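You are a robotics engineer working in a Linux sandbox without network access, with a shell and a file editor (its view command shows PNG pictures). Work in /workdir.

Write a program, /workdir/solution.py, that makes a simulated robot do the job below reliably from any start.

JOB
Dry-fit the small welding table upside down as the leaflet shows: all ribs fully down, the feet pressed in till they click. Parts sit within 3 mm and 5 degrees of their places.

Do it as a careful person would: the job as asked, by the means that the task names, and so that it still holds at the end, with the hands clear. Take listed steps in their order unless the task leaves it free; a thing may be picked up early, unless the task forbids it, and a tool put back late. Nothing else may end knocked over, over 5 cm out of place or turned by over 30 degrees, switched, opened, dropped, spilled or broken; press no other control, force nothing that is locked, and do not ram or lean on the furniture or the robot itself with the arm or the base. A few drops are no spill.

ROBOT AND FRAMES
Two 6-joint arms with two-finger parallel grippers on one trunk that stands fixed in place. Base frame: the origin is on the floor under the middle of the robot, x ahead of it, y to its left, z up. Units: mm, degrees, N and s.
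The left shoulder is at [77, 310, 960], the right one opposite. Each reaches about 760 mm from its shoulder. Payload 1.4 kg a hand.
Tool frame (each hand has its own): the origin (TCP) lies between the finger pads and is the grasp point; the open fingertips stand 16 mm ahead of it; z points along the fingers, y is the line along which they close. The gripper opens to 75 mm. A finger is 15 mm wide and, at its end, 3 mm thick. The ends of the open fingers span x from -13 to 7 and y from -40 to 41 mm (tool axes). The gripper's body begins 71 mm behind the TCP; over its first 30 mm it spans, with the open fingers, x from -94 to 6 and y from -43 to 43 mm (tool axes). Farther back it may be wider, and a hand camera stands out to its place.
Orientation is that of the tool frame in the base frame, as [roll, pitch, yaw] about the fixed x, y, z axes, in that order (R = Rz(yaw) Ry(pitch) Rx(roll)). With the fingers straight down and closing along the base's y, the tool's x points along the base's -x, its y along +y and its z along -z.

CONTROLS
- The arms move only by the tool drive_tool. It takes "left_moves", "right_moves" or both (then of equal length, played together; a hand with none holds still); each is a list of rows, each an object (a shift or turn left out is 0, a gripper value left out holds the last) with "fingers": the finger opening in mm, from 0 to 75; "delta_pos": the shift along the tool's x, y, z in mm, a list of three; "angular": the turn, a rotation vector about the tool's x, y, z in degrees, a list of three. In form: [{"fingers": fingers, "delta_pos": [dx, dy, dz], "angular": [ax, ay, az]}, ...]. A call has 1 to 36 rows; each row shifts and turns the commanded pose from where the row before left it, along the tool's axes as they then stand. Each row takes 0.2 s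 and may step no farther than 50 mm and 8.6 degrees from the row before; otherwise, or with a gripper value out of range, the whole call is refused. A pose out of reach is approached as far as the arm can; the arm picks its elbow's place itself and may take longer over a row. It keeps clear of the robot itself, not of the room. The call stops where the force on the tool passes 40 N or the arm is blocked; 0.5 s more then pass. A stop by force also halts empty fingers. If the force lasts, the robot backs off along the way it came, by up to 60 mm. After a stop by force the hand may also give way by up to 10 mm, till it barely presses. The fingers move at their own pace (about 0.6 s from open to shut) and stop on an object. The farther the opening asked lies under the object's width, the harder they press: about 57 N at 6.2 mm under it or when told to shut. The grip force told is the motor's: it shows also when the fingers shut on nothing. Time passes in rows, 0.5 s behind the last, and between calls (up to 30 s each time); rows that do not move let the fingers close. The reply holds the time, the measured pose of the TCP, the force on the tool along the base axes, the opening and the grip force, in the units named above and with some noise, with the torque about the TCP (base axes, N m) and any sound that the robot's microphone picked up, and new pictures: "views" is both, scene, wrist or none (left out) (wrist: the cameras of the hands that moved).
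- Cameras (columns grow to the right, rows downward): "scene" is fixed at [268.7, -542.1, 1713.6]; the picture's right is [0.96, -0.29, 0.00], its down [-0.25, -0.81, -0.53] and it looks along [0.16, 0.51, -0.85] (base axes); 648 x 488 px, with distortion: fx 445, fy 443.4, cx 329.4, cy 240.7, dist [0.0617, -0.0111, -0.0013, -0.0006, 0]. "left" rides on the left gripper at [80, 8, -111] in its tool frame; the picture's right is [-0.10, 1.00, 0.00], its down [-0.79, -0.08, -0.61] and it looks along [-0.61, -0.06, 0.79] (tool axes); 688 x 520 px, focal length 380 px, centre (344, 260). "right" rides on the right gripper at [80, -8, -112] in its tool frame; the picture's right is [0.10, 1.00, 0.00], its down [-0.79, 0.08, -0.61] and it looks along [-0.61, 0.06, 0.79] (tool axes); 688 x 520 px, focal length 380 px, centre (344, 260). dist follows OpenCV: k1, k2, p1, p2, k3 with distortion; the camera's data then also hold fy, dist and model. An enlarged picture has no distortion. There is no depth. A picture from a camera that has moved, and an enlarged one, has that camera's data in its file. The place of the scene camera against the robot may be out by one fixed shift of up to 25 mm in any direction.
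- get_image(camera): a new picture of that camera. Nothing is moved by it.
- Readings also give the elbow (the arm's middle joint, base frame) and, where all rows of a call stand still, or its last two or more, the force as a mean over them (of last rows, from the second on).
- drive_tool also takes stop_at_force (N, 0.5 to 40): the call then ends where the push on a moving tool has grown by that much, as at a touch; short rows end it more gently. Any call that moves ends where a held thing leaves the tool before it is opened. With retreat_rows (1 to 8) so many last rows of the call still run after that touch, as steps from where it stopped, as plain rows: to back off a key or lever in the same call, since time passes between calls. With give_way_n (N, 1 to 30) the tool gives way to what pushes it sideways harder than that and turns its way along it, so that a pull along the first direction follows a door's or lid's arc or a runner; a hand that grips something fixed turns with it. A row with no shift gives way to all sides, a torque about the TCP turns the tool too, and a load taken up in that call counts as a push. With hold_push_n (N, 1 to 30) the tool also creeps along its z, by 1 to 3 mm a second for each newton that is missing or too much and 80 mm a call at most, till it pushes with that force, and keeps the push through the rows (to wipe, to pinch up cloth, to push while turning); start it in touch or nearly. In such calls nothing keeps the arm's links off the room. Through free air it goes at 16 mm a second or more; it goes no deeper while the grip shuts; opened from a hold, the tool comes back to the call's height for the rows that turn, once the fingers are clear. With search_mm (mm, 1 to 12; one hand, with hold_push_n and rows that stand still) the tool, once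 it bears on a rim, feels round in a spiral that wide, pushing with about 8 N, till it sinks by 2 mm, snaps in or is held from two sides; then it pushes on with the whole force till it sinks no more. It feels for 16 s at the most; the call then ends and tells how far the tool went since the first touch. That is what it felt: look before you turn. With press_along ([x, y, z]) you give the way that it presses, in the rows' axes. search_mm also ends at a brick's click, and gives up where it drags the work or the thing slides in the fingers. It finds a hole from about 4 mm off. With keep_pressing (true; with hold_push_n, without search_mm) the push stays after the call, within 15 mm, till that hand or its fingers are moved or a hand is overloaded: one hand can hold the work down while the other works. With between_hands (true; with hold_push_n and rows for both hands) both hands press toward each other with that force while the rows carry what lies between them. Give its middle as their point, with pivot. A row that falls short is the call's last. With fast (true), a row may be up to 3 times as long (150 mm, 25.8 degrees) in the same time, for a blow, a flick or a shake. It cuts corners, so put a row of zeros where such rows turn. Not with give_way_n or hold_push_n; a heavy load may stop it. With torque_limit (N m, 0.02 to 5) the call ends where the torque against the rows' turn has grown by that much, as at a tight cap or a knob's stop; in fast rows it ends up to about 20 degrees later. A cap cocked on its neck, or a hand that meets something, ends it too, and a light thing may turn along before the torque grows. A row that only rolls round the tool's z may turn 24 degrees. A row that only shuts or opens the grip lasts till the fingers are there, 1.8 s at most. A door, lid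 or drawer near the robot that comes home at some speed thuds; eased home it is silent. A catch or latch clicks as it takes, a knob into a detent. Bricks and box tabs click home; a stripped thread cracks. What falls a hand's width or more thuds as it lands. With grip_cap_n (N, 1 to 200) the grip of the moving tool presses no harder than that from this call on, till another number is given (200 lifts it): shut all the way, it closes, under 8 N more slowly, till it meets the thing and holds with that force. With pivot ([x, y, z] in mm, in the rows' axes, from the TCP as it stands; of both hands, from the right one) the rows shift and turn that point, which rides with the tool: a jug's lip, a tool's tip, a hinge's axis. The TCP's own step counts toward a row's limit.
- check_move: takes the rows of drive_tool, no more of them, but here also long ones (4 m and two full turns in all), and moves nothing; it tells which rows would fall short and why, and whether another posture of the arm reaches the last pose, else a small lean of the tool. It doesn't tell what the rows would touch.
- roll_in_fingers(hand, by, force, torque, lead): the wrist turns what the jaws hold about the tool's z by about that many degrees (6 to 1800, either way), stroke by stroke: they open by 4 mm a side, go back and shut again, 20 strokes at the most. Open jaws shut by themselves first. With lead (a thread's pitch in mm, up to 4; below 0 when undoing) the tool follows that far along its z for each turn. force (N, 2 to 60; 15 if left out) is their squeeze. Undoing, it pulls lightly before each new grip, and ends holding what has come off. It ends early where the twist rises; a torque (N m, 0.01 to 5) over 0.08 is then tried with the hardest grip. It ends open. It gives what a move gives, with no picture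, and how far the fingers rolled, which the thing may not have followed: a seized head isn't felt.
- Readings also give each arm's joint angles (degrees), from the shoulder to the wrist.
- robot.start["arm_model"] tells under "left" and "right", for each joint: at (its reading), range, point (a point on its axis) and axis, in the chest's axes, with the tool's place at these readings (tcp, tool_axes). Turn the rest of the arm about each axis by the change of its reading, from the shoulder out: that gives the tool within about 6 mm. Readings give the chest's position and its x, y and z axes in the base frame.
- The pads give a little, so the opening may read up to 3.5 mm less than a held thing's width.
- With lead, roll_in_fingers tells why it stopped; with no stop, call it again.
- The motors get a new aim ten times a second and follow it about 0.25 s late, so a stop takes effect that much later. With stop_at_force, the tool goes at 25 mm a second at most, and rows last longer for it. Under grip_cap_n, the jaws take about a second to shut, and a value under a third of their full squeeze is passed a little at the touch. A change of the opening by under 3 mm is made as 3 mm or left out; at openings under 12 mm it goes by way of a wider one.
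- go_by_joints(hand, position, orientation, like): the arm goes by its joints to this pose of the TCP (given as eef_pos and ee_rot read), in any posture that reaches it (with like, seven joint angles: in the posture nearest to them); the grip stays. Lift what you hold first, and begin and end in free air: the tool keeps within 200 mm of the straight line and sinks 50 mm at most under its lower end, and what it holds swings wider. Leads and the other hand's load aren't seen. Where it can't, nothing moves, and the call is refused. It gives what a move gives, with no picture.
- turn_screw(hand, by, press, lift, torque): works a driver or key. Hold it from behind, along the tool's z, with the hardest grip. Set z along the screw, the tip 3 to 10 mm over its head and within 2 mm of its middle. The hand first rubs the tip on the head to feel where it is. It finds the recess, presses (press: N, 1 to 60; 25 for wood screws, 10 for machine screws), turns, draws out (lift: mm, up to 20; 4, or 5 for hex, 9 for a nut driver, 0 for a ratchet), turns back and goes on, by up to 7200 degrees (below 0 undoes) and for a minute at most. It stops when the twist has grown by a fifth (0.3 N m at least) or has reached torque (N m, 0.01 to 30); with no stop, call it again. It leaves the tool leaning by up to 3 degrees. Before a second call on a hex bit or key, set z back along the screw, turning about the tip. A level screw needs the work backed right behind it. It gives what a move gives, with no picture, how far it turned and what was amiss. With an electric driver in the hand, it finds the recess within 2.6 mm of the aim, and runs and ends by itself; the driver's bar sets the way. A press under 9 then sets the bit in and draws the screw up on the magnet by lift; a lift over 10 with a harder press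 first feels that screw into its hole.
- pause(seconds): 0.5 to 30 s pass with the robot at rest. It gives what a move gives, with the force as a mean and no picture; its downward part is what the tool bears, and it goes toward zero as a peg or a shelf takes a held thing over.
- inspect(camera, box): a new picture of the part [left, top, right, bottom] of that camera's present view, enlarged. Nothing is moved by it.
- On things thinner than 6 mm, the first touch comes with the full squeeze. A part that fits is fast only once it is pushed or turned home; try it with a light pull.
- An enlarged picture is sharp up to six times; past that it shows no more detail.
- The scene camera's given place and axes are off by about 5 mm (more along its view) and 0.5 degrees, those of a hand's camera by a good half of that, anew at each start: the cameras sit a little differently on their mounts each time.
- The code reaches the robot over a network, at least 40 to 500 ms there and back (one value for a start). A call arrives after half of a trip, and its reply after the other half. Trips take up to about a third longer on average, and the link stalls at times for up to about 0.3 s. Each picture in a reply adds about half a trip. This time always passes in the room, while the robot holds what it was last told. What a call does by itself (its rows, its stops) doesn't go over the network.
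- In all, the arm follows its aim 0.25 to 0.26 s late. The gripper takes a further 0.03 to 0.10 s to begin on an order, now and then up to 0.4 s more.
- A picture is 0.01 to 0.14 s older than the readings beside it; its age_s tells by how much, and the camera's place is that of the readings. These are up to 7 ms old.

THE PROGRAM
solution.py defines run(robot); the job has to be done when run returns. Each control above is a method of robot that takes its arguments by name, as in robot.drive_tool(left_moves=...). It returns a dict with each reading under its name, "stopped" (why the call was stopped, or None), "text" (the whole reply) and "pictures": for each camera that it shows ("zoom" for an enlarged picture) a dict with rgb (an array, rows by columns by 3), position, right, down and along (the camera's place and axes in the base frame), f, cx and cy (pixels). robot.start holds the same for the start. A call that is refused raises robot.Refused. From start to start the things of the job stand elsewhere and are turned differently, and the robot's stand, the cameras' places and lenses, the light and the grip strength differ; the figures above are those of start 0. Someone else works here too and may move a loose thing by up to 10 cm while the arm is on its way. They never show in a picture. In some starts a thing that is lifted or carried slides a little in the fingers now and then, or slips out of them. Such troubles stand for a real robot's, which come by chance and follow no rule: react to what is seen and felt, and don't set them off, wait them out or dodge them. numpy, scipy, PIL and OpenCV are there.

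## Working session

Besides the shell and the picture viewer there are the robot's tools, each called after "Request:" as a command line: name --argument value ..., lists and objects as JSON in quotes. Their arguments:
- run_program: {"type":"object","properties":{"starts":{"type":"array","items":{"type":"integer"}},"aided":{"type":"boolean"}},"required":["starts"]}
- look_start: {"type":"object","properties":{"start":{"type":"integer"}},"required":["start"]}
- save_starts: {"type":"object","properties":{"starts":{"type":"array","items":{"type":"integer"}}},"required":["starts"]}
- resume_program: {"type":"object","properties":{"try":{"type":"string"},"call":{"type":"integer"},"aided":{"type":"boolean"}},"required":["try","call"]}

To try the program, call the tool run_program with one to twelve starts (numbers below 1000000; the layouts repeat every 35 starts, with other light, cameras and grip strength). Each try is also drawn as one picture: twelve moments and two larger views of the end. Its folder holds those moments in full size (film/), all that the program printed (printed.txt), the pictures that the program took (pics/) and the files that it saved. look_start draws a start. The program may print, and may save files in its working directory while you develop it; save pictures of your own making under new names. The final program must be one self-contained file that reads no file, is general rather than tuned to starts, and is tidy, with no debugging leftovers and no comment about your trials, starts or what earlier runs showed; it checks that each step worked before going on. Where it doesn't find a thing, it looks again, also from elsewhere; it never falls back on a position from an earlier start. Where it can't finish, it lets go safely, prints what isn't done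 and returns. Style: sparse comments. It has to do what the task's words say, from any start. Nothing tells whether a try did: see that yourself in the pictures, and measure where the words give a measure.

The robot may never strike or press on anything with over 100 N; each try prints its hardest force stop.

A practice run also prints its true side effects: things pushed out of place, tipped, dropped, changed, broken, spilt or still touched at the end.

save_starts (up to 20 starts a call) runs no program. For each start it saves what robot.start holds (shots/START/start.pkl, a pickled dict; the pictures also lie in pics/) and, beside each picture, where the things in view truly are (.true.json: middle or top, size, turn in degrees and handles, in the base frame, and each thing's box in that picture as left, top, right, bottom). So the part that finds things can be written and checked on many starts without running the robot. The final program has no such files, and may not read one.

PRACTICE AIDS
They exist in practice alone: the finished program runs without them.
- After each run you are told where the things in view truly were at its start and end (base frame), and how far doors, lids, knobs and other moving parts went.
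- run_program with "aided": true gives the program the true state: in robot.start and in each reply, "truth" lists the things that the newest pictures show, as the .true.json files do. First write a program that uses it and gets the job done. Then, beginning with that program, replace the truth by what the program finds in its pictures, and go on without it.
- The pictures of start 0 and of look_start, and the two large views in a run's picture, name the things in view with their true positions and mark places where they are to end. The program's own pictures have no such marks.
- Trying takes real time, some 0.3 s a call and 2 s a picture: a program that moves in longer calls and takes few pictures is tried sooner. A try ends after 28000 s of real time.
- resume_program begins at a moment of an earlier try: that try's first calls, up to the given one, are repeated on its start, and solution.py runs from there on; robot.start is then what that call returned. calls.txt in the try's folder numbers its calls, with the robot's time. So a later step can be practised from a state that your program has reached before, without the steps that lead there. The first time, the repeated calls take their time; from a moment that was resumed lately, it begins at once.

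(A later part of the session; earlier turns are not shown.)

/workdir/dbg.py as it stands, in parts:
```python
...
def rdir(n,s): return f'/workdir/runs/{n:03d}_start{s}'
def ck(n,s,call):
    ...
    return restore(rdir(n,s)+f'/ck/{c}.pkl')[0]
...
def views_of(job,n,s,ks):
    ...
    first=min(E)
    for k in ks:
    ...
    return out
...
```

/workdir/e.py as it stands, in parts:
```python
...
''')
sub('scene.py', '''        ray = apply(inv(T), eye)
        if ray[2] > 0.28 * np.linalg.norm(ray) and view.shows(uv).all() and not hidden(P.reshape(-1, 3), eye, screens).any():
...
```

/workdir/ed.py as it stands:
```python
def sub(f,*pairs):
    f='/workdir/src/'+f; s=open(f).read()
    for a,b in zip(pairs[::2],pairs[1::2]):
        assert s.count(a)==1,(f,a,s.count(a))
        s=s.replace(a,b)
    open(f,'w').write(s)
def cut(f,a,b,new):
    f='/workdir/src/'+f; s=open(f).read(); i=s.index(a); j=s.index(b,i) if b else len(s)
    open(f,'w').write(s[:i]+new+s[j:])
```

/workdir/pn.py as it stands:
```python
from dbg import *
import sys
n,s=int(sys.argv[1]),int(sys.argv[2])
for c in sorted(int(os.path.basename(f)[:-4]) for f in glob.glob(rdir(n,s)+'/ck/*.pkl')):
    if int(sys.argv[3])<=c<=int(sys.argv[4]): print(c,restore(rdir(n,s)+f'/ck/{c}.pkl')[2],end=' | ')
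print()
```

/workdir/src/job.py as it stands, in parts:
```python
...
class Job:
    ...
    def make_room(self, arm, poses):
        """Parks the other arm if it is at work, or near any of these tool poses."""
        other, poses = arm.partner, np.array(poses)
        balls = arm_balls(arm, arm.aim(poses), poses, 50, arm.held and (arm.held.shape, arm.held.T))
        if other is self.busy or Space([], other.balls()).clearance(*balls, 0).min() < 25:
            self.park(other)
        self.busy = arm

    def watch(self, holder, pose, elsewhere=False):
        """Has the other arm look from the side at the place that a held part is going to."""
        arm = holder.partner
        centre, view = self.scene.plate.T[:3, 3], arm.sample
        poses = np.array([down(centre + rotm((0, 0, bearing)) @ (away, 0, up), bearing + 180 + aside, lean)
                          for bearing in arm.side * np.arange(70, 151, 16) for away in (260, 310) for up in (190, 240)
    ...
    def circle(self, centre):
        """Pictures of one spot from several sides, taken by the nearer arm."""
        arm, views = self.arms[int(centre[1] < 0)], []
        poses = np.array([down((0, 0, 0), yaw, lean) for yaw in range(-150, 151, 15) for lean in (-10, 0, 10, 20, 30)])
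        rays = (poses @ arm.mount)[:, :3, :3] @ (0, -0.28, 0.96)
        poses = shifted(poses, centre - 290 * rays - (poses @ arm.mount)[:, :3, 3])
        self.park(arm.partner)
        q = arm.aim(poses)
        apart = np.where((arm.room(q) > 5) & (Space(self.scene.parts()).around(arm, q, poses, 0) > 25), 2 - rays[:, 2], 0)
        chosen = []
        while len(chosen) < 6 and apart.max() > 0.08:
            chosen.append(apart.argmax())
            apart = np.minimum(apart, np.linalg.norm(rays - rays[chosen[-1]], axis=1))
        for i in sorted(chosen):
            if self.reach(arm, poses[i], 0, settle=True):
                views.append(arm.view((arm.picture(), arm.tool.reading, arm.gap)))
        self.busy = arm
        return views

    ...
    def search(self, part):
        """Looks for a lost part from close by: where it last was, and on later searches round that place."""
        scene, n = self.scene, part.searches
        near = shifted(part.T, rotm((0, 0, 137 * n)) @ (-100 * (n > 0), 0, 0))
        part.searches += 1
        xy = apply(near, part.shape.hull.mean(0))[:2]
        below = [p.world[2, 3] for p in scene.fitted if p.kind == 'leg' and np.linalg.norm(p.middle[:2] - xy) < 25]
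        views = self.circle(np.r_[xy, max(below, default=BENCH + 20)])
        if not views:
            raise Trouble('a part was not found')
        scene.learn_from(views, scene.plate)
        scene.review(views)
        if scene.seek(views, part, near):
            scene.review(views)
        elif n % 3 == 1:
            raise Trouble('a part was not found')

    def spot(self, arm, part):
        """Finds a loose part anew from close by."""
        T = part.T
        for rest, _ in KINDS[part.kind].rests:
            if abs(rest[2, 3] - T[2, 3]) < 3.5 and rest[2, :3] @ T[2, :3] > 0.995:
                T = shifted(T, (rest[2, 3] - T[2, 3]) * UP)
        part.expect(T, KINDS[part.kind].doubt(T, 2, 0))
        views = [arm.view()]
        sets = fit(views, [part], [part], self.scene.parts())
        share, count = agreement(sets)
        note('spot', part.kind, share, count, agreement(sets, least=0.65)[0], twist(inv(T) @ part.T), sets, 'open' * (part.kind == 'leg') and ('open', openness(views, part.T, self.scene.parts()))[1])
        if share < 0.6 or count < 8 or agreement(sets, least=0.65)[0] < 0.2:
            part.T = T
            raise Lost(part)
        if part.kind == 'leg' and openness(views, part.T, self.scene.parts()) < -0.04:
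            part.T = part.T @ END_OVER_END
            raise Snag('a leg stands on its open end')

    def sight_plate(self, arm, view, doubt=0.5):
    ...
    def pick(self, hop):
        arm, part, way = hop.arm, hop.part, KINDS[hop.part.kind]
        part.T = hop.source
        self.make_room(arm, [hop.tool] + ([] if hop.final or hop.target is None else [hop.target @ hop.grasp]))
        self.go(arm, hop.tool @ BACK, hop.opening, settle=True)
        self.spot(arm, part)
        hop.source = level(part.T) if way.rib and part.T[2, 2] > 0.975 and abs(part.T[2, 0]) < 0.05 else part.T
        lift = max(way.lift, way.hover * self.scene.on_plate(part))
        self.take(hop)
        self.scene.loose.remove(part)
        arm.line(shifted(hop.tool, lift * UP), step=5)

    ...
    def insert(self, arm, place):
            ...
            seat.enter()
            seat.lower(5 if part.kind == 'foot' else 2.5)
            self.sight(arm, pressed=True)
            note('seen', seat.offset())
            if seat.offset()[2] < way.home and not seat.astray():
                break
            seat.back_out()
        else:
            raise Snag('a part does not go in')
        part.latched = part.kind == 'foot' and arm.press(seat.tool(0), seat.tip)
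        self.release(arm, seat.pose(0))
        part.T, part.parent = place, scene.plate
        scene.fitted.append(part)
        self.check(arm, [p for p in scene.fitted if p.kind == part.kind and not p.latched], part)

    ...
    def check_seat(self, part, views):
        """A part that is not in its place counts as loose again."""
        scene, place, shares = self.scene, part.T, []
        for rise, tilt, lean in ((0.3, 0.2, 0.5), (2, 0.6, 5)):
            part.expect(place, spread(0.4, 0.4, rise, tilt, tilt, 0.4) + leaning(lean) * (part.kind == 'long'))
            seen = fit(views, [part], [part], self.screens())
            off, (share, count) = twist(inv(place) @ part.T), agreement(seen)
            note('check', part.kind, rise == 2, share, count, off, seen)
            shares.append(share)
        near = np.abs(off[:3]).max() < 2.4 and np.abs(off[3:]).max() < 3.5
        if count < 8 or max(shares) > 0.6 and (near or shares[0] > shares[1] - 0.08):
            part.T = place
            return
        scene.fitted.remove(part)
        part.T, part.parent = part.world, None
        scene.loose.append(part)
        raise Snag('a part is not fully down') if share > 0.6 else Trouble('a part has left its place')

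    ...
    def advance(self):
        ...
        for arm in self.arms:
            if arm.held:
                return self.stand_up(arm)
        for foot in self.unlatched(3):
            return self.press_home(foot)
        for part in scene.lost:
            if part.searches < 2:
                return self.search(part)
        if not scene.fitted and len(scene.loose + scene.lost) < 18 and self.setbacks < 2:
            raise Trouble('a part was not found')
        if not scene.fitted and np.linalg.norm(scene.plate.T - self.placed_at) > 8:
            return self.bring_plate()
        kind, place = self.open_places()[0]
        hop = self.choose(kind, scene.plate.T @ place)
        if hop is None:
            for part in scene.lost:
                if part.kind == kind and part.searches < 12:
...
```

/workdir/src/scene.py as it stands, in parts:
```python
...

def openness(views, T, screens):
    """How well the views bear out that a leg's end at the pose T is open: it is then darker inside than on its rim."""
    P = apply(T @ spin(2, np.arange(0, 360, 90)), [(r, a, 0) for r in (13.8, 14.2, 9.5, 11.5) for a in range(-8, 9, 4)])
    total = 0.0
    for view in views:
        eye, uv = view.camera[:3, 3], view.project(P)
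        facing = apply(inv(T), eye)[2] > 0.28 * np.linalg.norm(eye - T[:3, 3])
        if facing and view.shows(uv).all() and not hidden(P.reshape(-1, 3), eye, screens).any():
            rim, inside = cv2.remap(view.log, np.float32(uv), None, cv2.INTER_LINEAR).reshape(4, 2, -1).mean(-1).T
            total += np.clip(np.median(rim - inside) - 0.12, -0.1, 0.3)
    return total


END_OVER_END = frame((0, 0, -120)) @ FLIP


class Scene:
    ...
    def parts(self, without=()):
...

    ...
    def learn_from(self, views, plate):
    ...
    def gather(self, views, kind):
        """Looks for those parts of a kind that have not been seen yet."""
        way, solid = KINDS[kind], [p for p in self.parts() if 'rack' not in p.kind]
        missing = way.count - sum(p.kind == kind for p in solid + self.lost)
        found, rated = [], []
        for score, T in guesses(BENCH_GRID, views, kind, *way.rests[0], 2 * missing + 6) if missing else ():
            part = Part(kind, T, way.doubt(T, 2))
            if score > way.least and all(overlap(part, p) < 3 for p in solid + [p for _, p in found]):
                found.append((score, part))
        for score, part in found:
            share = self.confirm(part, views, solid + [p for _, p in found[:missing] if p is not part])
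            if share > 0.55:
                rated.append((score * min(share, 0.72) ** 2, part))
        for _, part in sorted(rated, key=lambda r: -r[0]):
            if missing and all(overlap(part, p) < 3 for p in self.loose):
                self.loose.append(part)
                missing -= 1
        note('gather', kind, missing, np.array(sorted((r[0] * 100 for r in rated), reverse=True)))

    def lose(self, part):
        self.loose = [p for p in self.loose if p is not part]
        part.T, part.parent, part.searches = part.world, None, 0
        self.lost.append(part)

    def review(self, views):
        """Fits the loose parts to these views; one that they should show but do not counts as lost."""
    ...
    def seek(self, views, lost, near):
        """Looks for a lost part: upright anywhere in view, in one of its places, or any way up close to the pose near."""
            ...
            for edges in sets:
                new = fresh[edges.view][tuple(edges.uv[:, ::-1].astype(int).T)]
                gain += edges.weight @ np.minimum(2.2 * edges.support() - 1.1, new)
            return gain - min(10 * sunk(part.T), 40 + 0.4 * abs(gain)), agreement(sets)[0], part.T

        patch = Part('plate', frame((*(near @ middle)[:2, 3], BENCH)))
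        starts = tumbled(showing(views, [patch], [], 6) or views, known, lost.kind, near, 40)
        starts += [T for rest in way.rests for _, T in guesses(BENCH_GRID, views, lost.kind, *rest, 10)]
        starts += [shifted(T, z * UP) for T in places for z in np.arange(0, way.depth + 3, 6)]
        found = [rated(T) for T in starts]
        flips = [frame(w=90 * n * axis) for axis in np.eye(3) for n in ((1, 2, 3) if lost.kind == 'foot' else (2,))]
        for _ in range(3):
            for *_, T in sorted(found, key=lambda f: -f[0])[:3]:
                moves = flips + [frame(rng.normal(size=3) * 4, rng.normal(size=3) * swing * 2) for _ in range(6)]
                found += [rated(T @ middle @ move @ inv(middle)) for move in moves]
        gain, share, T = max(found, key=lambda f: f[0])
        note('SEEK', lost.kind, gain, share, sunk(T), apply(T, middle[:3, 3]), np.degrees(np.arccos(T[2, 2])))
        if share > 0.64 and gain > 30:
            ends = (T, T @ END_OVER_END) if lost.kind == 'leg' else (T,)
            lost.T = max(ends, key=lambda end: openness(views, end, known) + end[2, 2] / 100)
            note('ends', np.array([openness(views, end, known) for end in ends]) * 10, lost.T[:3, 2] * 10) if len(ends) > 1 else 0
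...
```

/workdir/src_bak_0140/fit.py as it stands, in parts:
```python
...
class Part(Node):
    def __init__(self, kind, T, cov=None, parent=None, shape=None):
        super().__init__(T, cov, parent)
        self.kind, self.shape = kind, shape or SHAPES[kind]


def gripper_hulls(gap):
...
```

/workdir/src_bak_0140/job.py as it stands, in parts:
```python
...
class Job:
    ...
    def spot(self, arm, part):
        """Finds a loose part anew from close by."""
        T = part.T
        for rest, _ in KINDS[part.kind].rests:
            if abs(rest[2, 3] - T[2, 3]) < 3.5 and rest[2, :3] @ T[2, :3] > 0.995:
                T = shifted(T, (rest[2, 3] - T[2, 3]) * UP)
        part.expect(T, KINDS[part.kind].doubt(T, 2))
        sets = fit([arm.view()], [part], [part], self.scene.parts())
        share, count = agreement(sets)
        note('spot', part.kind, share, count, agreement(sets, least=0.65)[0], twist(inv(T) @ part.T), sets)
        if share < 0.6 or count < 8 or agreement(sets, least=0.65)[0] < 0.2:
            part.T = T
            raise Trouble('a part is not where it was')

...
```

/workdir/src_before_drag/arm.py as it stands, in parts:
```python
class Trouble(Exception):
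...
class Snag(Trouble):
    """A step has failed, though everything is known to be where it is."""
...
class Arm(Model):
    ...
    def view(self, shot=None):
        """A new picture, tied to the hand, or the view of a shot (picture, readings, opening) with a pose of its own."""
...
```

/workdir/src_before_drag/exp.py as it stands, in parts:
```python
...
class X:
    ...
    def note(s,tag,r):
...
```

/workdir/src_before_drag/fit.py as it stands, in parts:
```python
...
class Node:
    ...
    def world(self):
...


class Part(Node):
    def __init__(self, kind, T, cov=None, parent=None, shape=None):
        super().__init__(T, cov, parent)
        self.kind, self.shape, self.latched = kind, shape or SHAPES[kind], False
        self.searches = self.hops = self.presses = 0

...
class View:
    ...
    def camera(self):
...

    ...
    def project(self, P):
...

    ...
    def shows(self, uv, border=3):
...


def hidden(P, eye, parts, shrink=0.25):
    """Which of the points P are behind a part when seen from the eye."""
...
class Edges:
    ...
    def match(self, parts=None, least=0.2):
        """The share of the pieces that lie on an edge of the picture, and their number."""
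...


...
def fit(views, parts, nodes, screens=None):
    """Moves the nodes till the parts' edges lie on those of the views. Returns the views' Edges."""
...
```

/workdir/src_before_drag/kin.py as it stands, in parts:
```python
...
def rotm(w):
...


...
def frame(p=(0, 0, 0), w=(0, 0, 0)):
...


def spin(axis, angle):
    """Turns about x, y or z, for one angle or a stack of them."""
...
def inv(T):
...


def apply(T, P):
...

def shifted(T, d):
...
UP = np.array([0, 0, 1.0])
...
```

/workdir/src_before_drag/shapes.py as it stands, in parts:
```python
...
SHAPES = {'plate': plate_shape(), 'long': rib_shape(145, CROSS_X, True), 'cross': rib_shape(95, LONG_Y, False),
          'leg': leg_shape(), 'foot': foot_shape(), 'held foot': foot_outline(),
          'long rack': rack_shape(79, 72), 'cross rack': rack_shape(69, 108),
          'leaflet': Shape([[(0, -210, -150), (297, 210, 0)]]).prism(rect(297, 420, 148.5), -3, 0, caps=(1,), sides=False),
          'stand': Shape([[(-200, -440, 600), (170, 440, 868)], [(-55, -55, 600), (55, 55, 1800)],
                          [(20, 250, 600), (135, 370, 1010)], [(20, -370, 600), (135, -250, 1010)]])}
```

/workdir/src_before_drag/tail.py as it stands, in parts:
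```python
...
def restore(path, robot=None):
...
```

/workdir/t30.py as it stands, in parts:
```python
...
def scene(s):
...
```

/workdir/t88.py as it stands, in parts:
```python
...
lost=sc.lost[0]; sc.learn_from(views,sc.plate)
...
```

```bash
cd /workdir && cat dev.py | head -20; cat > t90.py <<'E'
from dbg import *
import sys,re
from multiprocessing import Pool
def contrasts(view,T,screens,span):
    ring=apply(spin(2,np.arange(0,360,90)),[(r,a,0) for r in (13.8,14.2,9.5,11.5) for a in range(-8,9,4)])
    shifts=np.array([(x,y,0) for x in np.arange(-span,span+.1,.75) for y in np.arange(-span,span+.1,.75)])
    P=apply(T,ring)
    eye,uv=view.camera[:3,3],view.project(P)
    el=apply(inv(T),eye)[2]/np.linalg.norm(eye-T[:3,3])
    if el<.2 or not view.shows(uv).all() or hidden(P.reshape(-1,3),eye,screens).any(): return None
    rim,inside=cv2.remap(view.log,np.float32(uv),None,cv2.INTER_LINEAR).reshape(4,2,-1).mean(-1).T
    old=np.median(rim-inside)
    uv=view.project(apply(T,(ring+shifts[:,None,None]).reshape(-1,3))).reshape(len(shifts),-1,2)
    s=cv2.remap(view.log,np.float32(uv),None,cv2.INTER_LINEAR).reshape(len(shifts),4,2,-1).mean(-1)
    return el,old,np.sort(s[...,0]-s[...,1],1)[:,1].max(),np.linalg.norm(eye-T[:3,3])
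def one(a):
    n,s,call=a
    try:
        cs=sorted(int(os.path.basename(f)[:-4]) for f in glob.glob(rdir(n,s)+'/ck/*.pkl'))
        c=min(c for c in cs if c>=call); job,_,pic=restore(rdir(n,s)+f'/ck/{c}.pkl')
        p0=restore(rdir(n,s)+f'/ck/{max(x for x in cs if x<call)}.pkl')[2]
        if pic-p0>6 or pic==p0: return ''
        views=views_of(job,n,s,range(p0+1,pic+1)); job.scene.learn_from(views,job.scene.plate)
        leg=job.scene.loose[-1]; out=f'{n} {s} {call} up {leg.T[2,2]:.1f} '
        for name,T in (('TOP',leg.T),('BOT',leg.T@END_OVER_END)):
            out+=name+' '+' '.join('(%.2f|%.2f %.2f)'%r[:3] for r in (contrasts(v,T,job.scene.parts(),2.25) for v in views) if r)+' '
        return out
    except Exception as e: return f'{a} {e!r}'
if __name__=='__main__':
    jobs=[]
    for f in sorted(glob.glob('runs/0[345]*/log.txt')):
        n,s=map(int,re.match(r'runs/(\d+)_start(\d+)',f).groups())
        L=[l.split() for l in open(f)]
        jobs+=[(n,s,int(w[0])) for w in L if w[2:3]==['ends'] and w[3:5]!=['[0.0','0.0]']]
    print(len(jobs))
    for r in Pool(8).imap(one,jobs[-45:]):
        if r: print(r)
E
nproc; time python t90.py
```

```text
import os
os.environ['OMP_NUM_THREADS']='1'; os.environ['OPENBLAS_NUM_THREADS']='1'
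from ld import *
from truth import *
import time
for _f in [x for x in ('kin','shapes','fit','model','find','space','scene','plan','arm','job') if os.path.exists(f'/workdir/src/{x}.py')]: exec(compile(open(f'/workdir/src/{_f}.py').read(),_f,'exec'))
def campose(p):
    C=np.eye(4); C[:3,:3]=rotm(rotv(np.c_[p['right'],p['down'],p['along']])); C[:3,3]=p['position']; return C
def draw(v,sets=None,k=1.0,gain=1.5,mask=True):
    im=cv2.convertScaleAbs(np.ascontiguousarray(v.rgb[...,::-1]),alpha=gain)
    if mask: 
        cs,_=cv2.findContours((~v.clear).astype(np.uint8),cv2.RETR_LIST,cv2.CHAIN_APPROX_SIMPLE); cv2.drawContours(im,cs,-1,(255,128,0),1)
    if k!=1: im=cv2.resize(im,None,fx=k,fy=k,interpolation=cv2.INTER_CUBIC)
    for e in sets or []:
        if e.view is not v or not len(e.uv): continue
        t=e.linear([])[0]; good=((np.abs(e.peak-t[:,None])<1.2)&(e.strength>.2)).any(1)
        for uv,a,n,tt,g in zip(e.uv,e.along,e.normal,t,good):
            p=(uv+n*tt+.5)*k-.5
            cv2.line(im,tuple(np.round((p-a*k*.25)*16).astype(int)),tuple(np.round((p+a*k*.25)*16).astype(int)),(0,255,0) if g else (0,0,255),1,cv2.LINE_AA,4)
    return im
2
38
42 146 624 up 1.0 TOP (0.99|0.59 0.96) (0.72|0.63 0.64) BOT  
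42 146 676 up 0.0 TOP  BOT (0.30|-0.04 -0.00) (0.75|-0.09 0.01) (0.61|-0.11 -0.02) 
42 91 651 up 1.0 TOP (0.55|0.42 0.48) (0.53|0.29 0.45) (0.63|0.72 0.65) (0.49|0.23 0.33) BOT  
42 93 669 up -0.0 TOP  BOT (0.60|0.08 0.01) 
(42, 96, 641) KeyError('Jammed')
43 95 537 up 0.0 TOP  BOT (0.30|0.04 0.03) (0.68|0.00 0.02) (0.65|-0.09 0.00) 
43 98 153 up 1.0 TOP (0.93|0.97 0.94) (0.70|0.11 0.51) BOT  
46 122 471 up 0.6 TOP  BOT (0.34|-0.01 -0.01) 
46 122 496 up 0.0 TOP  BOT (0.31|-0.04 -0.02) (0.32|-0.17 -0.12) (0.65|-0.18 -0.04) (0.52|-0.07 -0.01) 
49 123 547 up 1.0 TOP (0.97|0.02 0.03) BOT  
53 241 492 up -0.0 TOP (0.25|0.28 0.26) (0.68|0.88 0.77) BOT (0.41|0.10 0.16) 
53 241 552 up 0.1 TOP  BOT (0.41|0.02 -0.01) 
53 242 677 up 0.0 TOP  BOT (0.25|0.01 0.01) (0.29|-0.14 -0.11) 
53 242 1263 up 0.0 TOP  BOT (0.33|-0.04 0.01) (0.63|-0.09 -0.01) 
53 242 1284 up 0.0 TOP  BOT (0.33|0.04 0.05) (0.62|-0.03 0.00) 
53 242 1307 up 0.0 TOP  BOT (0.31|-0.05 0.01) (0.61|-0.04 0.01) 
53 243 540 up 0.0 TOP (0.21|0.16 0.66) BOT (0.48|-0.33 -0.06) 
53 245 450 up 1.0 TOP (0.75|0.58 0.34) (0.72|0.15 0.53) (0.69|0.26 0.53) (0.78|0.51 0.52) (0.62|0.56 0.54) (0.57|0.81 0.70) BOT  
53 246 400 up 1.0 TOP (0.84|1.25 1.78) (0.31|0.18 1.16) (0.42|-0.09 0.51) (0.97|0.96 0.93) (0.39|-0.21 0.17) (0.65|0.40 0.73) BOT  
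53 246 592 up 0.5 TOP (0.62|0.33 0.54) BOT (0.27|0.00 0.00) 
53 247 166 up 0.0 TOP  BOT (0.27|-0.01 0.01) (0.50|-0.01 -0.03) (0.62|-0.15 -0.06) (0.77|-0.09 -0.03) 
53 247 625 up 0.0 TOP  BOT (0.27|0.00 0.00) (0.75|0.00 0.01) 
53 248 391 up 1.0 TOP (0.95|0.84 1.38) (0.40|0.36 0.32) (0.68|1.13 0.96) BOT  
53 248 518 up 1.0 TOP (0.34|0.53 0.52) (0.27|0.20 0.22) BOT  
53 250 378 up 1.0 TOP (0.95|1.45 1.46) (0.83|0.98 0.73) (0.36|0.67 0.71) (0.62|0.85 0.91) BOT  
53 250 429 up 1.0 TOP (0.44|0.88 0.86) (0.74|0.71 0.50) (0.34|0.06 0.41) (0.29|-0.02 0.18) (0.58|0.60 0.61) BOT  
53 251 418 up 1.0 TOP (0.93|1.30 1.29) (0.74|0.76 0.74) BOT  
53 251 519 up -0.5 TOP  BOT (0.53|-0.07 -0.10) (0.75|-0.19 -0.24) (0.81|-0.43 -0.09) (0.32|-0.23 -0.05) 
53 251 662 up 0.0 TOP (0.43|0.16 0.23) (0.57|0.34 0.28) (0.66|0.46 0.33) BOT  
53 252 436 up -0.0 TOP (0.62|0.39 0.60) BOT (0.24|0.08 0.03) 
55 132 497 up -0.0 TOP  BOT (0.33|-0.05 -0.00) (0.56|0.02 -0.00) (0.64|-0.03 0.01) 
real	0m11.434s
user	0m18.668s
sys	0m1.356s
```

```bash
cd /workdir && python - <<'E'
from ed import sub, cut
sub('fit.py', "self.kind, self.shape, self.latched = kind, shape or SHAPES[kind], False\n", "self.kind, self.shape = kind, shape or SHAPES[kind]\n        self.latched = self.checked = False\n")
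cut('scene.py', 'def openness(', 'END_OVER_END =', '''def openness(views, T, screens):
    """How well the views bear out that a leg's end at the pose T is open: it is then darker inside than on its rim."""
    rings = apply(spin(2, np.arange(0, 360, 90)), [(r, a, 0) for r in (13.8, 14.2, 9.5, 11.5) for a in range(-8, 9, 4)])
    shifts = np.array([(x, y, 0) for x, y in product(np.linspace(-2.25, 2.25, 7), repeat=2)])
    P, total = apply(T, (rings + shifts[:, None, None]).reshape(len(shifts), -1, 3).swapaxes(0, 0)), 0.0
    for view in views:
        eye, uv = view.camera[:3, 3], view.project(P)
        facing = apply(inv(T), eye)[2] > 0.28 * np.linalg.norm(eye - T[:3, 3])
        if facing and view.shows(uv).all() and not hidden(P[len(P) // 2], eye, screens).any():
            rim, inside = cv2.remap(view.log, np.float32(uv), None, cv2.INTER_LINEAR).reshape(len(P), 4, 2, -1).mean(-1).T
            total += np.clip(np.sort(rim - inside, 0)[1].max() - 0.12, -0.1, 0.3)
    return total


'''.replace('.swapaxes(0, 0)',''))
sub('scene.py', """                self.loose.append(part)
                missing -= 1
""", """                self.loose.append(part)
                part.checked = kind == 'leg' and openness(views, part.T, self.parts()) > 0.4
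                note('open', openness(views, part.T, self.parts())) if kind == 'leg' else 0
                missing -= 1
""", """        part.T, part.parent, part.searches = part.world, None, 0
        self.lost.append(part)
""", """        part.T, part.parent, part.searches, part.checked = part.world, None, 0, False
        self.lost.append(part)

    def unfit(self, part):
        if part in self.fitted:
            self.fitted.remove(part)
            part.T, part.parent = part.world, None
            self.loose.append(part)
""")
sub('job.py', """        self.busy = arm
        return views
""", """        self.busy = arm
        if not views:
            raise Trouble('a part is out of sight')
        self.scene.learn_from(views, self.scene.plate)
        self.scene.review(views)
        return views
""", """        if not views:
            raise Trouble('a part was not found')
        scene.learn_from(views, scene.plate)
        scene.review(views)
        if scene.seek""", """        if scene.seek""",
"""Pictures of one spot from several sides, taken by the nearer arm.""", """Has the nearer arm look at one spot from several sides.""",
"""    def spot(self, arm, part):""", '''    def check_end(self, leg):
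        """Looks into a standing leg from above; one that shows its closed end has to be turned over."""
        scene, leg.checked = self.scene, True
        views = self.circle(leg.world[:3, 3])
        for part in list(scene.lost):
            scene.seek(views, part, leg.world)
        note('END', len(views), leg.world[:3, 3], openness(views, leg.world, scene.parts()))
        if openness(views, leg.world, scene.parts()) < -0.15:
            scene.unfit(leg)
            leg.T = leg.T @ END_OVER_END

    def spot(self, arm, part):'''.replace("note('END'", "note('OPEN'"),
""", sets, 'open' * (part.kind == 'leg') and ('open', openness(views, part.T, self.scene.parts()))[1])""", """, sets)""",
"""        if part.kind == 'leg' and openness(views, part.T, self.scene.parts()) < -0.04:
            part.T = part.T @ END_OVER_END
            raise Snag('a leg stands on its open end')
""", "",
"""        views = [arm.view()]
        sets = fit(views, [part], [part], self.scene.parts())
""", """        sets = fit([arm.view()], [part], [part], self.scene.parts())
""",
"""        part.T = hop.source
""", """        part.T, part.checked = hop.source, part.checked and part.T[2, 2] > 0.95
""",
"""        else:
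            raise Snag('a part does not go in')
""", """        else:
            for leg in under:
                leg.checked = False
            raise Snag('a part does not go in')
""",
"""        scene.fitted.remove(part)
        part.T, part.parent = part.world, None
        scene.loose.append(part)
        raise Snag""", """        scene.unfit(part)
        raise Snag""",
"""        if not scene.fitted and len(scene.loose""", """        for part in scene.parts():
            if part.kind == 'leg' and part.T[2, 2] > 0.95 and not part.checked:
                return self.check_end(part)
        if not scene.fitted and len(scene.loose""")
E
grep -n "def apply" -A6 src/kin.py; sed -n '/^def tumbled/,$p' src/find.py; python m3.py 053_start241:258,259,260,261,262,263 053_start248:209,210,211,212,213,214
```

```text
48:def apply(T, P):
49-    P = np.asarray(P, float)
50-    return P @ T[..., :3, :3].swapaxes(-1, -2) + (T[..., :3, 3] if P.ndim == 1 or T.ndim == 2 else T[..., None, :3, 3])
51-
52-
53-def shifted(T, d):
54-    U = T.copy()
def tumbled(views, known, kind, near, count):
    """Likely poses of a part that may lie any way up close to the pose near: random ones that climb the new edges."""
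    shape, rng = SHAPES[kind], np.random.default_rng(0)
    middle, length = shape.hull.mean(0), np.ptp(shape.hull, axis=0).max() / 2
    lengthwise = frame(w=(0, 90 * (kind == 'leg'), 0)) @ frame(-middle)
    images = [np.dstack([view.log, unexplained(view, known) * view.clear]) for view in views]
    S = shape.pieces[shape.pieces[:, 12] > 0]
    S = S[rng.permutation(len(S))[:120]]
    P, along, n1, n2 = apply(lengthwise, S[:, :3]), *(S[:, i:i + 3] @ lengthwise[:3, :3].T for i in (3, 6, 9))
    outline = np.float32([np.c_[P, np.ones(len(P))], np.c_[P + along, np.ones(len(P))]]).swapaxes(1, 2)
    faces = np.float32([np.c_[n, -(n * P).sum(1)] for n in (n1, n2)]).swapaxes(1, 2)

    grid = Grid(near[:2, 3] - 300, near[:2, 3] + 300, 3.0)
    space = Space(known, exact=True)
    solid = np.array([space.clearance(np.insert(grid.xy, 2, BENCH + z, -1).reshape(-1, 1, 3), np.zeros(1), BENCH - 2) < 1
                      for z in range(-3, 130, 3)]).reshape(-1, *grid.size)

    def poses(X):
        return shifted(spin(2, X[:, 3]) @ spin(1, X[:, 4]) @ spin(0, X[:, 5]), X[:, :3])

    def score(X, maps, some):
        T, total = poses(X), 0
        for view, edges in zip(views, maps):
            C = np.float32(inv(view.camera) @ T)
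            a, b = ((C[:, 0] @ p + 1j * (C[:, 1] @ p)) * view.f / np.maximum(C[:, 2] @ p, 30) for p in outline[..., :some])
            at = a + complex(*view.centre + 0.5)
            inside = (at.real > 0) & (at.real < view.size[0]) & (at.imag > 0) & (at.imag < view.size[1])
            edge = edges.ravel()[(at.imag.astype(np.int32) * view.size[0] + at.real.astype(np.int32)) * inside]
            eye = np.float32(np.c_[-np.einsum('nij,ni->nj', C[:, :3, :3], C[:, :3, 3]), np.ones(len(C))])
            facing = np.maximum(eye @ faces[0, :, :some], eye @ faces[1, :, :some]) > 0
            total = total - ((edge * np.conj(b - a) ** 2).real / (np.abs(b - a) ** 2 + 4) * (inside & facing)).mean(1)
        cells = [((T[:, i] @ outline[0, :, :some] - low) / 3 + 0.5).astype(int)
                 for i, low in zip((2, 0, 1), (BENCH - 3, *grid.low))]
        return total / len(views) - 0.3 * solid.ravel()[np.ravel_multi_index(cells, solid.shape, 'clip')].mean(1)

    def drawn(n):
        X = rng.normal(size=(n, 6)) * (45, 45, 0, 1, 1, 1) + (*apply(near, middle)[:2], 0, 0, 0, 0)
        X[:, 3] = yaw_of(near @ inv(lengthwise)) + X[:, 3] * rng.choice((5, 5, 20, 180) if length > 90 else (180,), n)
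        X[:, 4] *= rng.choice((0, 0, 4, 20) if length > 90 else (0, 0, 15, 50), n)
        X[:, 5] = rng.choice(range(0, 360, 90), n) + X[:, 5] * rng.choice((0, 40), n)
        X[:, 2] = BENCH - (poses(X)[:, 2] @ outline[0]).min(1) + rng.uniform(0, 55, n) * (rng.random(n) < 0.6)
        return X

    X, stride = None, np.array([3, 3, 4, 200 / length, 200 / length, 12])
    for blur, some, keep in ((5.0, 50, 900), (3.0, 80, 300), (1.6, 120, 300)):
        maps = [edge_map(image, blur) for image in images]
        if X is None:
            X = np.vstack([X[np.argsort(-score(X, maps, some))[:20]] for X in (drawn(3000) for _ in range(100))])
        best = score(X, maps, some)
        for _ in range(40):
            Y = X + rng.normal(size=X.shape) * stride * blur / 5 * (rng.random(X.shape) < 0.6)
            Y[:, :3] += poses(X)[:, :3, 0] * rng.normal(size=(len(X), 1)) * length / 12 * (rng.random((len(X), 1)) < 0.3)
            new = score(Y, maps, some)
            X, best = np.where((new > best)[:, None], Y, X), np.maximum(new, best)
        X = X[np.argsort(-best)[:keep]]
    found = []
    for T in poses(X):
        gaps = (cdist(apply(T, P), apply(other, P)).min(1).mean() for other in found)
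        if len(found) < count and all(gap > length / 40 + 4 for gap in gaps):
            found.append(T)
    return [T @ lengthwise for T in found]
```

View /tmp/m.png

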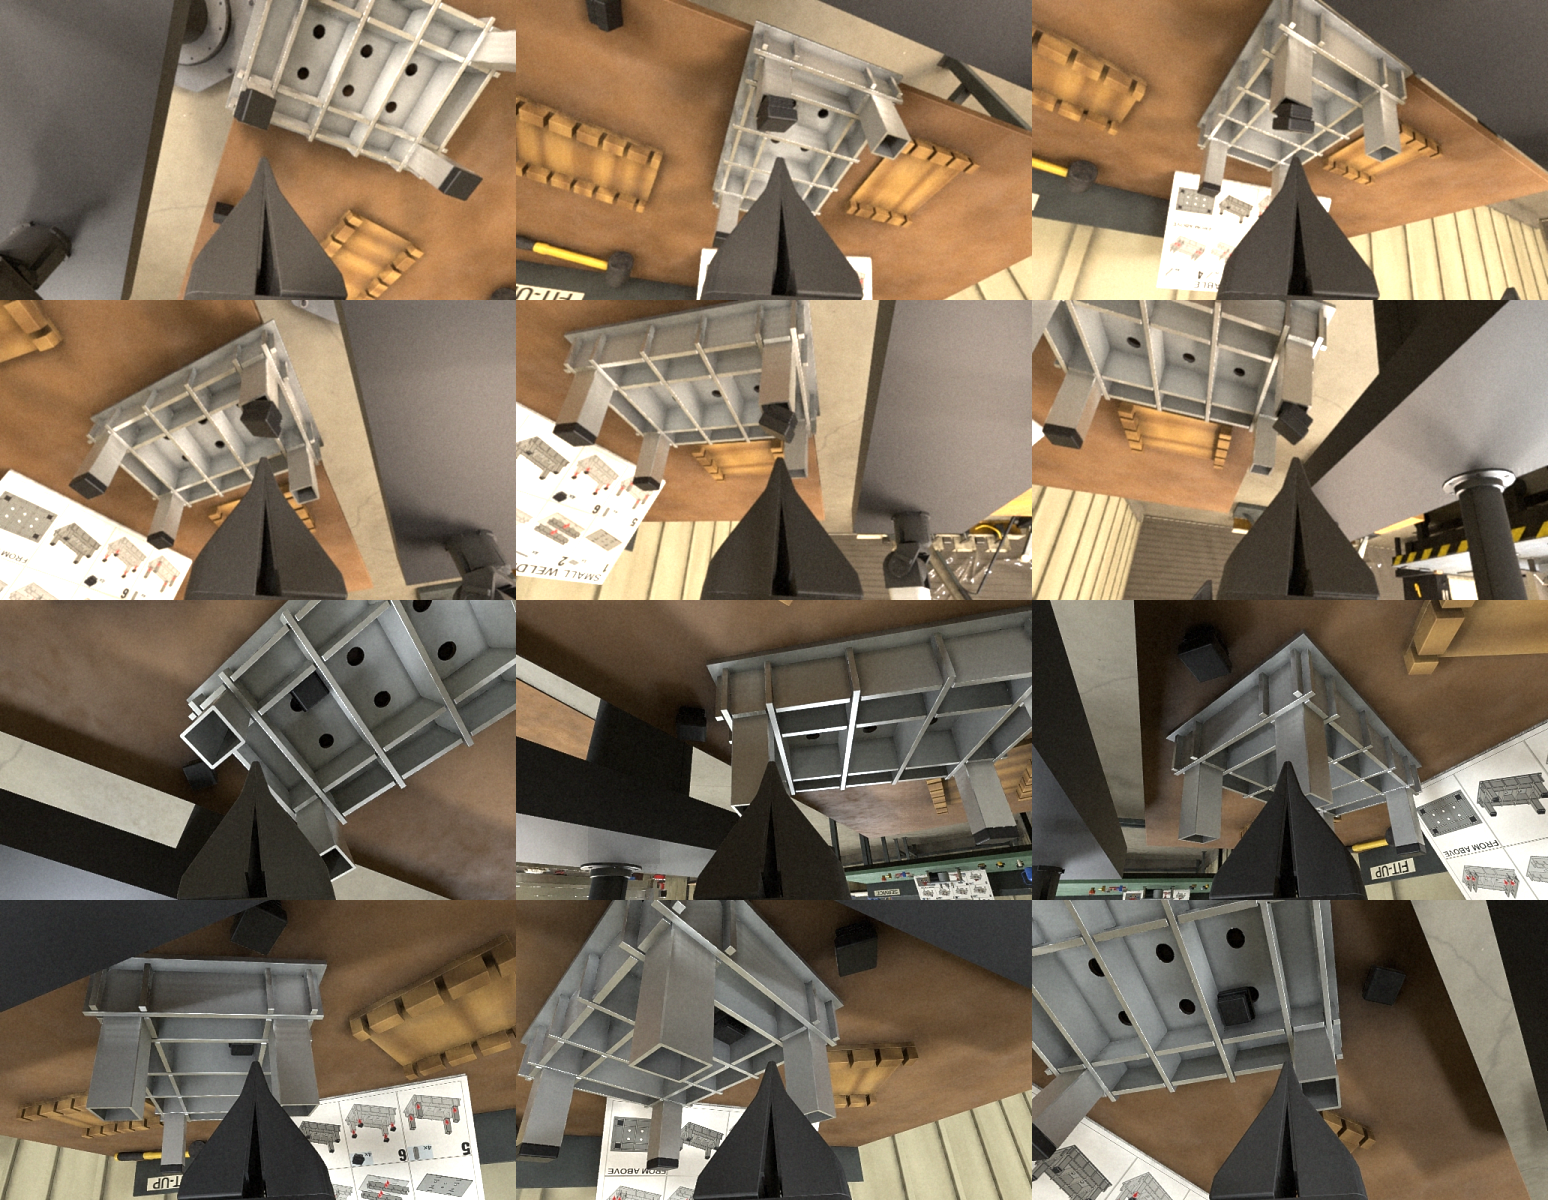

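```bash
cd /workdir && cat t88.py; python - <<'E'
from ed import sub
sub('scene.py', """        starts += [shifted(T, z * UP) for T in places for z in np.arange(0, way.depth + 3, 6)]
""", """        starts += [shifted(T, z * UP) for T in places for z in np.arange(0, way.depth + 3, 6)]
        cocked = [frame(rise * UP, rotm((0, 0, bearing)) @ (tilt, 0, 0))
                  for rise, tilt in ((6, 18), (9, 35), (12, 60)) for bearing in range(0, 360, 45) if lost.kind == 'foot']
        starts += [T @ middle @ move @ inv(middle) for T in places if np.linalg.norm((T - near)[:2, 3]) < 60 for move in cocked]
""")
E
cat > t91.py <<'E'
from dbg import *
import sys,dev
def note(*a): print(*[np.round(x,2) if isinstance(x,(float,np.ndarray)) else x for x in a if not isinstance(x,list)])
dev.note=note
n,s,c,a,b=map(int,sys.argv[1:6])
job=ck(n,s,c)
for p in job.scene.parts()+job.scene.lost: p.checked=True
views=views_of(job,n,s,range(a,b+1)); sc=job.scene
sc.learn_from(views,sc.plate); sc.review(views)
t=time.time(); p=sc.lost[0]; print(p.kind,p.middle); print(sc.seek(views,p,p.T),time.time()-t)
E
python t91.py 53 241 805 258 263 | tail -3; python t91.py 53 248 652 209 214 | tail -3; grep -n "def note" *.py | head
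```

```text
from dbg import *
n,s=51,237
j,_,p=restore(rdir(n,s)+'/ck/387.pkl'); views=views_of(j,n,s,range(124,130)); sc=j.scene
lost=sc.lost[0]; sc.learn_from(views,sc.plate)
print(sc.seek(views,lost,lost.T),NOTES[-1])
for k in range(3):
    rng=np.random.default_rng(k)
    h=rescue_hop(sc,j.arms,lost,rng); d=freeing_drag(sc,j.arms,lost,rng); print(h and h.cost, d and (d.arm.hand,np.round(d.shift),np.round(d.shift@lost.T[:3,:3])))
foot [ 479.62 -223.9   957.03]
SEEK foot 6.81 0.72 0 [ 453.4  -199.89  779.41] 134.75
False 21.21387004852295
foot [320.82  49.95 902.92]
SEEK foot 1.54 0.79 0 [315.21  79.67 875.09] 16.27
False 21.32014274597168
dev.py:42:def note(*a): NOTES.append(a)
solution.py:2509:def note(*a):
t91.py:3:def note(*a): print(*[np.round(x,2) if isinstance(x,(float,np.ndarray)) else x for x in a if not isinstance(x,list)])
```

```bash
cd /workdir && W=1500 ./R 53 241; W=900 ./R 53 248; python pn.py 53 241 740 900;  python pn.py 53 248 640 760
```

```text
== 241 ins 32

57 F-foot 377,-301,836 L@bring_plate S(47 0.72 0|367,-231,753|2) 
108 F-long 377,-66,804 L@insert S(418 0.81 0|375,-56,771|0) R4 
475 F-leg 256,-53,880 L@insert S(173 0.87 0|255,-76,804|89) 
535 F-leg 485,240,994 L@insert S(257 0.87 0|517,163,759|87) R11 H 
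652 F-foot 522,-306,822 L@insert S(74 0.76 0|491,-357,759|0) 
710 F-foot 479,-223,957 L@insert S(7 0.87 0|253,-53,882|26) S(0 0.00 0|255,-52,866|0) !740:a part was not found  S(-5 0.81 0|367,-231,752|1) 
802 F-foot 256,-51,884 L@insert S(2 0.72 0|257,82,869|143) S(50 0.72 0|268,-246,754|78) R10 H !946:Snaga part does not go in  !1036:Snaga part does not go in  !1126:Snaga part does not go in  !1218:Snaga part does not go in  !1239:a part has left its place  !1284:the part or the plate is out L@pick S(23 0.97 0|254,-50,805|1) S(0 1.00 0|257,-51,836|0) !1348:a part was not found  
== 248 ins 17

321 F-cross 510,-311,983 L@insert S(206 0.73 0|509,-357,789|9) 
375 F-leg 423,431,953 L@insert S(110 0.75 0|374,474,801|0) 
488 F-leg 260,-45,880 L@insert S(27 0.80 0|258,-42,806|0) S(68 0.86 0|259,-43,806|0) 
555 F-foot 422,-356,808 L@insert S(56 0.70 0|378,-386,752|3) 
649 F-foot 320,49,902 L@insert S(1 0.79 0|315,79,875|16) S(5 1.00 0|189,14,753|90) !678:a part was not found  S(1 0.74 0|356,17,765|163) R23 S(8 0.80 0|257,-50,873|103) S(9 0.87 0|205,-148,754|87) S(4 0.84 0|255,-39,878|173) !820:a part was not found  S(20 0.76 0|358,16,758|175) S(20 0.88 0|257,-43,854|178) S(32 0.83 0|359,18,757|179) !896:a part or its place is out o !944:a part or its place is out o !992:a part or its place is out o !1040:a part or its place is out o !1088:a part or its place is out o !1136:a part or its place is out o !1184:a part or its place is out o !1232:a part or its place is out o !1280:a part or its place is out o 
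788 252 | 805 257 | 819 263 | 833 269 | 862 275 | 
640 207 | 652 208 | 665 214 | 726 242 | 743 245 | 
```

```bash
cd /workdir && sed -n '/^class View/,/^def fit/p' src/fit.py; grep -n "def hidden" -A22 src/*.py | head -40; grep -n "def unexplained" -A14 src/find.py; python pn.py 53 241 700 760
```

```text
class View:
    """A hand camera's picture; tool is the node of that hand's true pose."""

    def __init__(self, picture, tool, mount, gap):
        self.rgb, self.tool, self.mount = picture['rgb'], tool, mount
        self.f, self.centre = picture['f'], np.array([picture['cx'], picture['cy']]) - 0.5
        self.log = cv2.GaussianBlur(np.log(self.rgb.astype(np.float32) + 12), (0, 0), 0.7)
        self.size = np.array(self.rgb.shape[1::-1])
        mask = np.zeros(self.rgb.shape[:2], np.uint8)
        for hull in gripper_hulls(gap):
            cv2.fillConvexPoly(mask, cv2.convexHull(self.pixels(apply(inv(mount), hull)).astype(np.int32)), 1)
        grow = 2 * int(self.f / 65) + 1
        self.clear = cv2.dilate(mask, np.ones((grow, grow), np.uint8)) == 0

    @property
    def camera(self):
        return self.tool.world @ self.mount

    def pixels(self, P):
        return self.centre + self.f * P[..., :2] / np.maximum(P[..., 2:], 5)

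    def project(self, P):
        return self.pixels(apply(inv(self.camera), P))

    def cover(self, centres, radii):
        """Blanks out some balls."""
        P, mask = apply(inv(self.camera), centres), np.zeros(self.clear.shape, np.uint8)
        for uv, p, r in zip(self.pixels(P), P, radii):
            if p[2] > r + 10:
                radius = int((r + 2) * self.f * np.linalg.norm(p) / p[2] ** 2) + 2
                cv2.circle(mask, np.clip(uv, -5000, 5000).astype(int), radius, 1, -1)
        self.clear &= mask == 0

    def shows(self, uv, border=3):
        inside = np.all((uv > border) & (uv < self.size - 1 - border), -1)
        ij = np.clip(uv, 0, self.size - 1).astype(int)
        return inside & self.clear[ij[..., 1], ij[..., 0]]


def hidden(P, eye, parts, shrink=0.25):
    """Which of the points P are behind a part when seen from the eye."""
    out = np.zeros(len(P), bool)
    for part in parts:
        U = inv(part.world)
        o, d = apply(U, eye), (P - eye) @ U[:3, :3].T
        d = 1 / np.where(np.abs(d) < 1e-6, 1e-6, d)
        boxes = part.shape.boxes + [[shrink], [-shrink]]
        todo = np.flatnonzero(~out)
        for B in (part.shape.hull[None], boxes):
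            a, b = (B[:, 0] - o) * d[todo, None], (B[:, 1] - o) * d[todo, None]
            near, far = np.minimum(a, b).max(-1), np.maximum(a, b).min(-1)
            todo = todo[((near < far) & (near < 1) & (far > 0)).any(1)]
        out[todo] = True
    return out


class Edges:
    """The edge pieces of some parts that a view should show, and the picture's edges beside each."""

    def __init__(self, view, parts, screens):
        self.view, self.parts = view, parts
        eye, rows = view.camera[:3, 3], [np.zeros((0, 10))]
        for k, part in enumerate(parts):
            S, W = part.shape.pieces, part.world
            ray = apply(inv(W), eye) - S[:, :3]
            a, b = (S[:, 6:9] * ray).sum(1) > 0, (S[:, 9:12] * ray).sum(1) > 0
            S = S[np.choose(S[:, 12].astype(int), [a & b, a | b, a ^ b])]
            rows.append(np.c_[np.full(len(S), k), S[:, :3], apply(W, S[:, :3]), S[:, 3:6] @ W[:3, :3].T])
        R = np.vstack(rows)
        a, b = view.project(R[:, 4:7] - R[:, 7:] / 2), view.project(R[:, 4:7] + R[:, 7:] / 2)
        ahead = apply(inv(view.camera), R[:, 4:7])[:, 2] > 25
        keep = np.flatnonzero(ahead & view.shows(a) & view.shows(b) & (np.linalg.norm(b - a, axis=1) > 1.5))
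        keep = keep[~hidden(R[keep, 4:7], eye, screens)]
        uv, along = view.project(R[keep, 4:7]), (b - a)[keep]
        length = np.linalg.norm(along, axis=1)
        normal = along[:, ::-1] * [-1, 1] / length[:, None]
        i, j = cKDTree(uv).query_pairs(10, output_type='ndarray').T
        apart = np.abs(((uv[j] - uv[i]) * normal[i]).sum(1))
        beside = np.abs(((uv[j] - uv[i]) * along[i]).sum(1)) < 0.6 * length[i] ** 2
        merged = beside & (apart > 0.5) & (apart < 2.2) & (np.abs((normal[i] * normal[j]).sum(1)) > 0.9)
        alone = np.ones(len(keep), bool)
        alone[i[merged]] = alone[j[merged]] = False
        self.owner, self.local = R[keep[alone], 0].astype(int), R[keep[alone], 1:4]
        self.uv, self.along, self.normal = uv[alone], along[alone], normal[alone]
        self.weight = np.clip(length[alone] / 8, 0.25, 1)

    def search(self, reach, keep=6):
        self.peak, self.strength = np.zeros((2, len(self.uv), keep))
        if not len(self.uv):
            return
        t = np.arange(-reach - 2, reach + 3)
        at = self.uv[:, None] + self.normal[:, None] * t[:, None]
        profile = 0
        for s in np.linspace(-0.36, 0.36, 5):
            grid = (at + s * self.along[:, None]).astype(np.float32)
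            profile = profile + cv2.remap(self.view.log, grid, None, cv2.INTER_LINEAR, borderMode=cv2.BORDER_REPLICATE) / 5
        d = (profile[:, 2:] - profile[:, :-2]) / 2
        grey = d.mean(-1)
        g = np.sqrt(grey ** 2 + 2 * ((d - grey[..., None]) ** 2).mean(-1))
        a, b, c = g[:, :-2], g[:, 1:-1], g[:, 2:]
        top = np.where((b > a) & (b >= c) & self.view.shows(at[:, 2:-2], 1), b, 0)
        place = t[2:-2] + 0.5 * (a - c) / np.minimum(a - 2 * b + c, -1e-6)
        best = np.argsort(-top, 1)[:, :keep]
        top = np.take_along_axis(top, best, 1)
        self.peak = np.take_along_axis(place, best, 1)
        self.strength = top ** 2 / (top ** 2 + 0.018 ** 2) * (0.6 + 0.4 * top / (top[:, :1] + 1e-6))

    def linear(self, nodes):
        """How far each piece now lies from where it was sought, and how that changes with the nodes."""
        view, U = self.view, inv(self.view.camera)
        P, J = np.zeros((len(self.uv), 3)), np.zeros((len(self.uv), 6 * len(nodes)))
        for k, part in enumerate(self.parts):
            P[self.owner == k] = apply(U @ part.world, self.local[self.owner == k])
        n = self.normal
        grad = view.f / P[:, 2:] * np.c_[n, -(n * P[:, :2]).sum(1) / P[:, 2]]
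        for i, node in enumerate(nodes):
            sign = np.array([float(node in p.chain()) for p in self.parts])[self.owner] - (node is view.tool)
            M = U @ node.world
            turning = np.radians(np.cross(P - M[:3, 3], grad))
            J[:, 6 * i:6 * i + 6] = sign[:, None] * np.c_[grad @ M[:3, :3], turning @ M[:3, :3]]
        return ((view.pixels(P) - self.uv) * n).sum(1), J

    def support(self):
        """The strength of the picture's edge under each piece."""
        return ((np.abs(self.peak - self.linear([])[0][:, None]) < 1.2) * self.strength).max(1)

    def match(self, parts=None, least=0.2):
        """The share of the pieces that lie on an edge of the picture, and their number."""
        good = self.support() > least
        use = np.isin(self.owner, [k for k, p in enumerate(self.parts) if parts is None or p in parts])
        w = self.weight[use]
        return float(w @ good[use] / max(w.sum(), 1e-6)), float(w.sum())


def best_offset(t0, J, peak, strength, weight, reach, rng):
    """Anneals over the whitened offset z for the most edge under the pieces at t0 + J z."""
    if len(t0) > 350:
        pick = rng.choice(len(t0), 350, replace=False)
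        t0, J, peak, strength, weight = t0[pick], J[pick], peak[pick], strength[pick], weight[pick]
    _, s, Vt = np.linalg.svd(np.vstack([J / np.sqrt(len(J)), 1e-4 * np.eye(J.shape[1])]), full_matrices=False)
    A = (J @ Vt.T).astype(np.float32)
    grid = np.arange(-reach - 3, reach + 3.1, 0.5)
    base = np.arange(len(t0)) * len(grid)
    Z = rng.normal(size=(2500, len(s))) * np.minimum(1, 3 * s) * 1.2
    blur = max(s[0] / 3, 1.2)
    while True:
        table = (strength[..., None] * np.exp(-0.5 * ((grid - peak[..., None]) / blur) ** 2)).max(1)
        table = ((table - 0.5 * table.mean(1, keepdims=True)) * weight[:, None]).astype(np.float32).ravel()
        for _ in range(2):
            index = np.clip((t0 - grid[0] + Z.astype(np.float32) @ A.T) * 2 + 0.5, 0, len(grid) - 1).astype(np.int32)
            score = table[base + index].sum(1) - 0.5 * (Z ** 2).sum(1)
            elite = []
            for i in np.argsort(-score)[:300]:
                if not elite or np.linalg.norm((Z[elite] - Z[i]) * s, axis=1).min() > 0.6 * blur:
                    elite.append(i)
                    if len(elite) == 24:
                        break
            top = Z[elite]
            step = np.minimum(0.55 * blur / s, 0.6)
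            Z = np.vstack([top, np.repeat(top, 36, 0) + rng.normal(size=(36 * len(top), len(s))) * step])
        if blur < 1.0:
            return top[0] @ Vt
        blur /= 1.6


def fit(views, parts, nodes, screens=None):
src/fit.py:98:def hidden(P, eye, parts, shrink=0.25):
src/fit.py-99-    """Which of the points P are behind a part when seen from the eye."""
src/fit.py-100-    out = np.zeros(len(P), bool)
src/fit.py-101-    for part in parts:
src/fit.py-102-        U = inv(part.world)
src/fit.py-103-        o, d = apply(U, eye), (P - eye) @ U[:3, :3].T
src/fit.py-104-        d = 1 / np.where(np.abs(d) < 1e-6, 1e-6, d)
src/fit.py-105-        boxes = part.shape.boxes + [[shrink], [-shrink]]
src/fit.py-106-        todo = np.flatnonzero(~out)
src/fit.py-107-        for B in (part.shape.hull[None], boxes):
src/fit.py-108-            a, b = (B[:, 0] - o) * d[todo, None], (B[:, 1] - o) * d[todo, None]
src/fit.py-109-            near, far = np.minimum(a, b).max(-1), np.maximum(a, b).min(-1)
src/fit.py-110-            todo = todo[((near < far) & (near < 1) & (far > 0)).any(1)]
src/fit.py-111-        out[todo] = True
src/fit.py-112-    return out
src/fit.py-113-
src/fit.py-114-
src/fit.py-115-class Edges:
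src/fit.py-116-    """The edge pieces of some parts that a view should show, and the picture's edges beside each."""
src/fit.py-117-
src/fit.py-118-    def __init__(self, view, parts, screens):
src/fit.py-119-        self.view, self.parts = view, parts
src/fit.py-120-        eye, rows = view.camera[:3, 3], [np.zeros((0, 10))]
104:def unexplained(view, parts):
105-    """Where in a view no edge of these parts lies."""
106-    edges, mask = Edges(view, parts, parts), np.ones(view.clear.shape, np.float32)
107-    for uv, along in zip(edges.uv, edges.along):
108-        cv2.line(mask, (uv - along / 2).round().astype(int), (uv + along / 2).round().astype(int), 0, 4)
109-    return mask
110-
111-
112-def doubled_edges(colours, faint, across=(1, 0)):
113-    """Edges as complex numbers with twice their normals' angles; all but faint ones have about the same size."""
114-    g = cv2.Sobel(colours, cv2.CV_32F, *across) + 1j * cv2.Sobel(colours, cv2.CV_32F, *across[::-1])
115-    g = (g ** 2).mean(-1) + 2 * ((g - g.mean(-1, keepdims=True)) ** 2).mean(-1)
116-    size = np.abs(g)
117-    return g / (0.6 * cv2.dilate(size, np.ones((3, 3))) + 0.4 * size + faint)
118-
703 217 | 713 218 | 726 224 | 
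```

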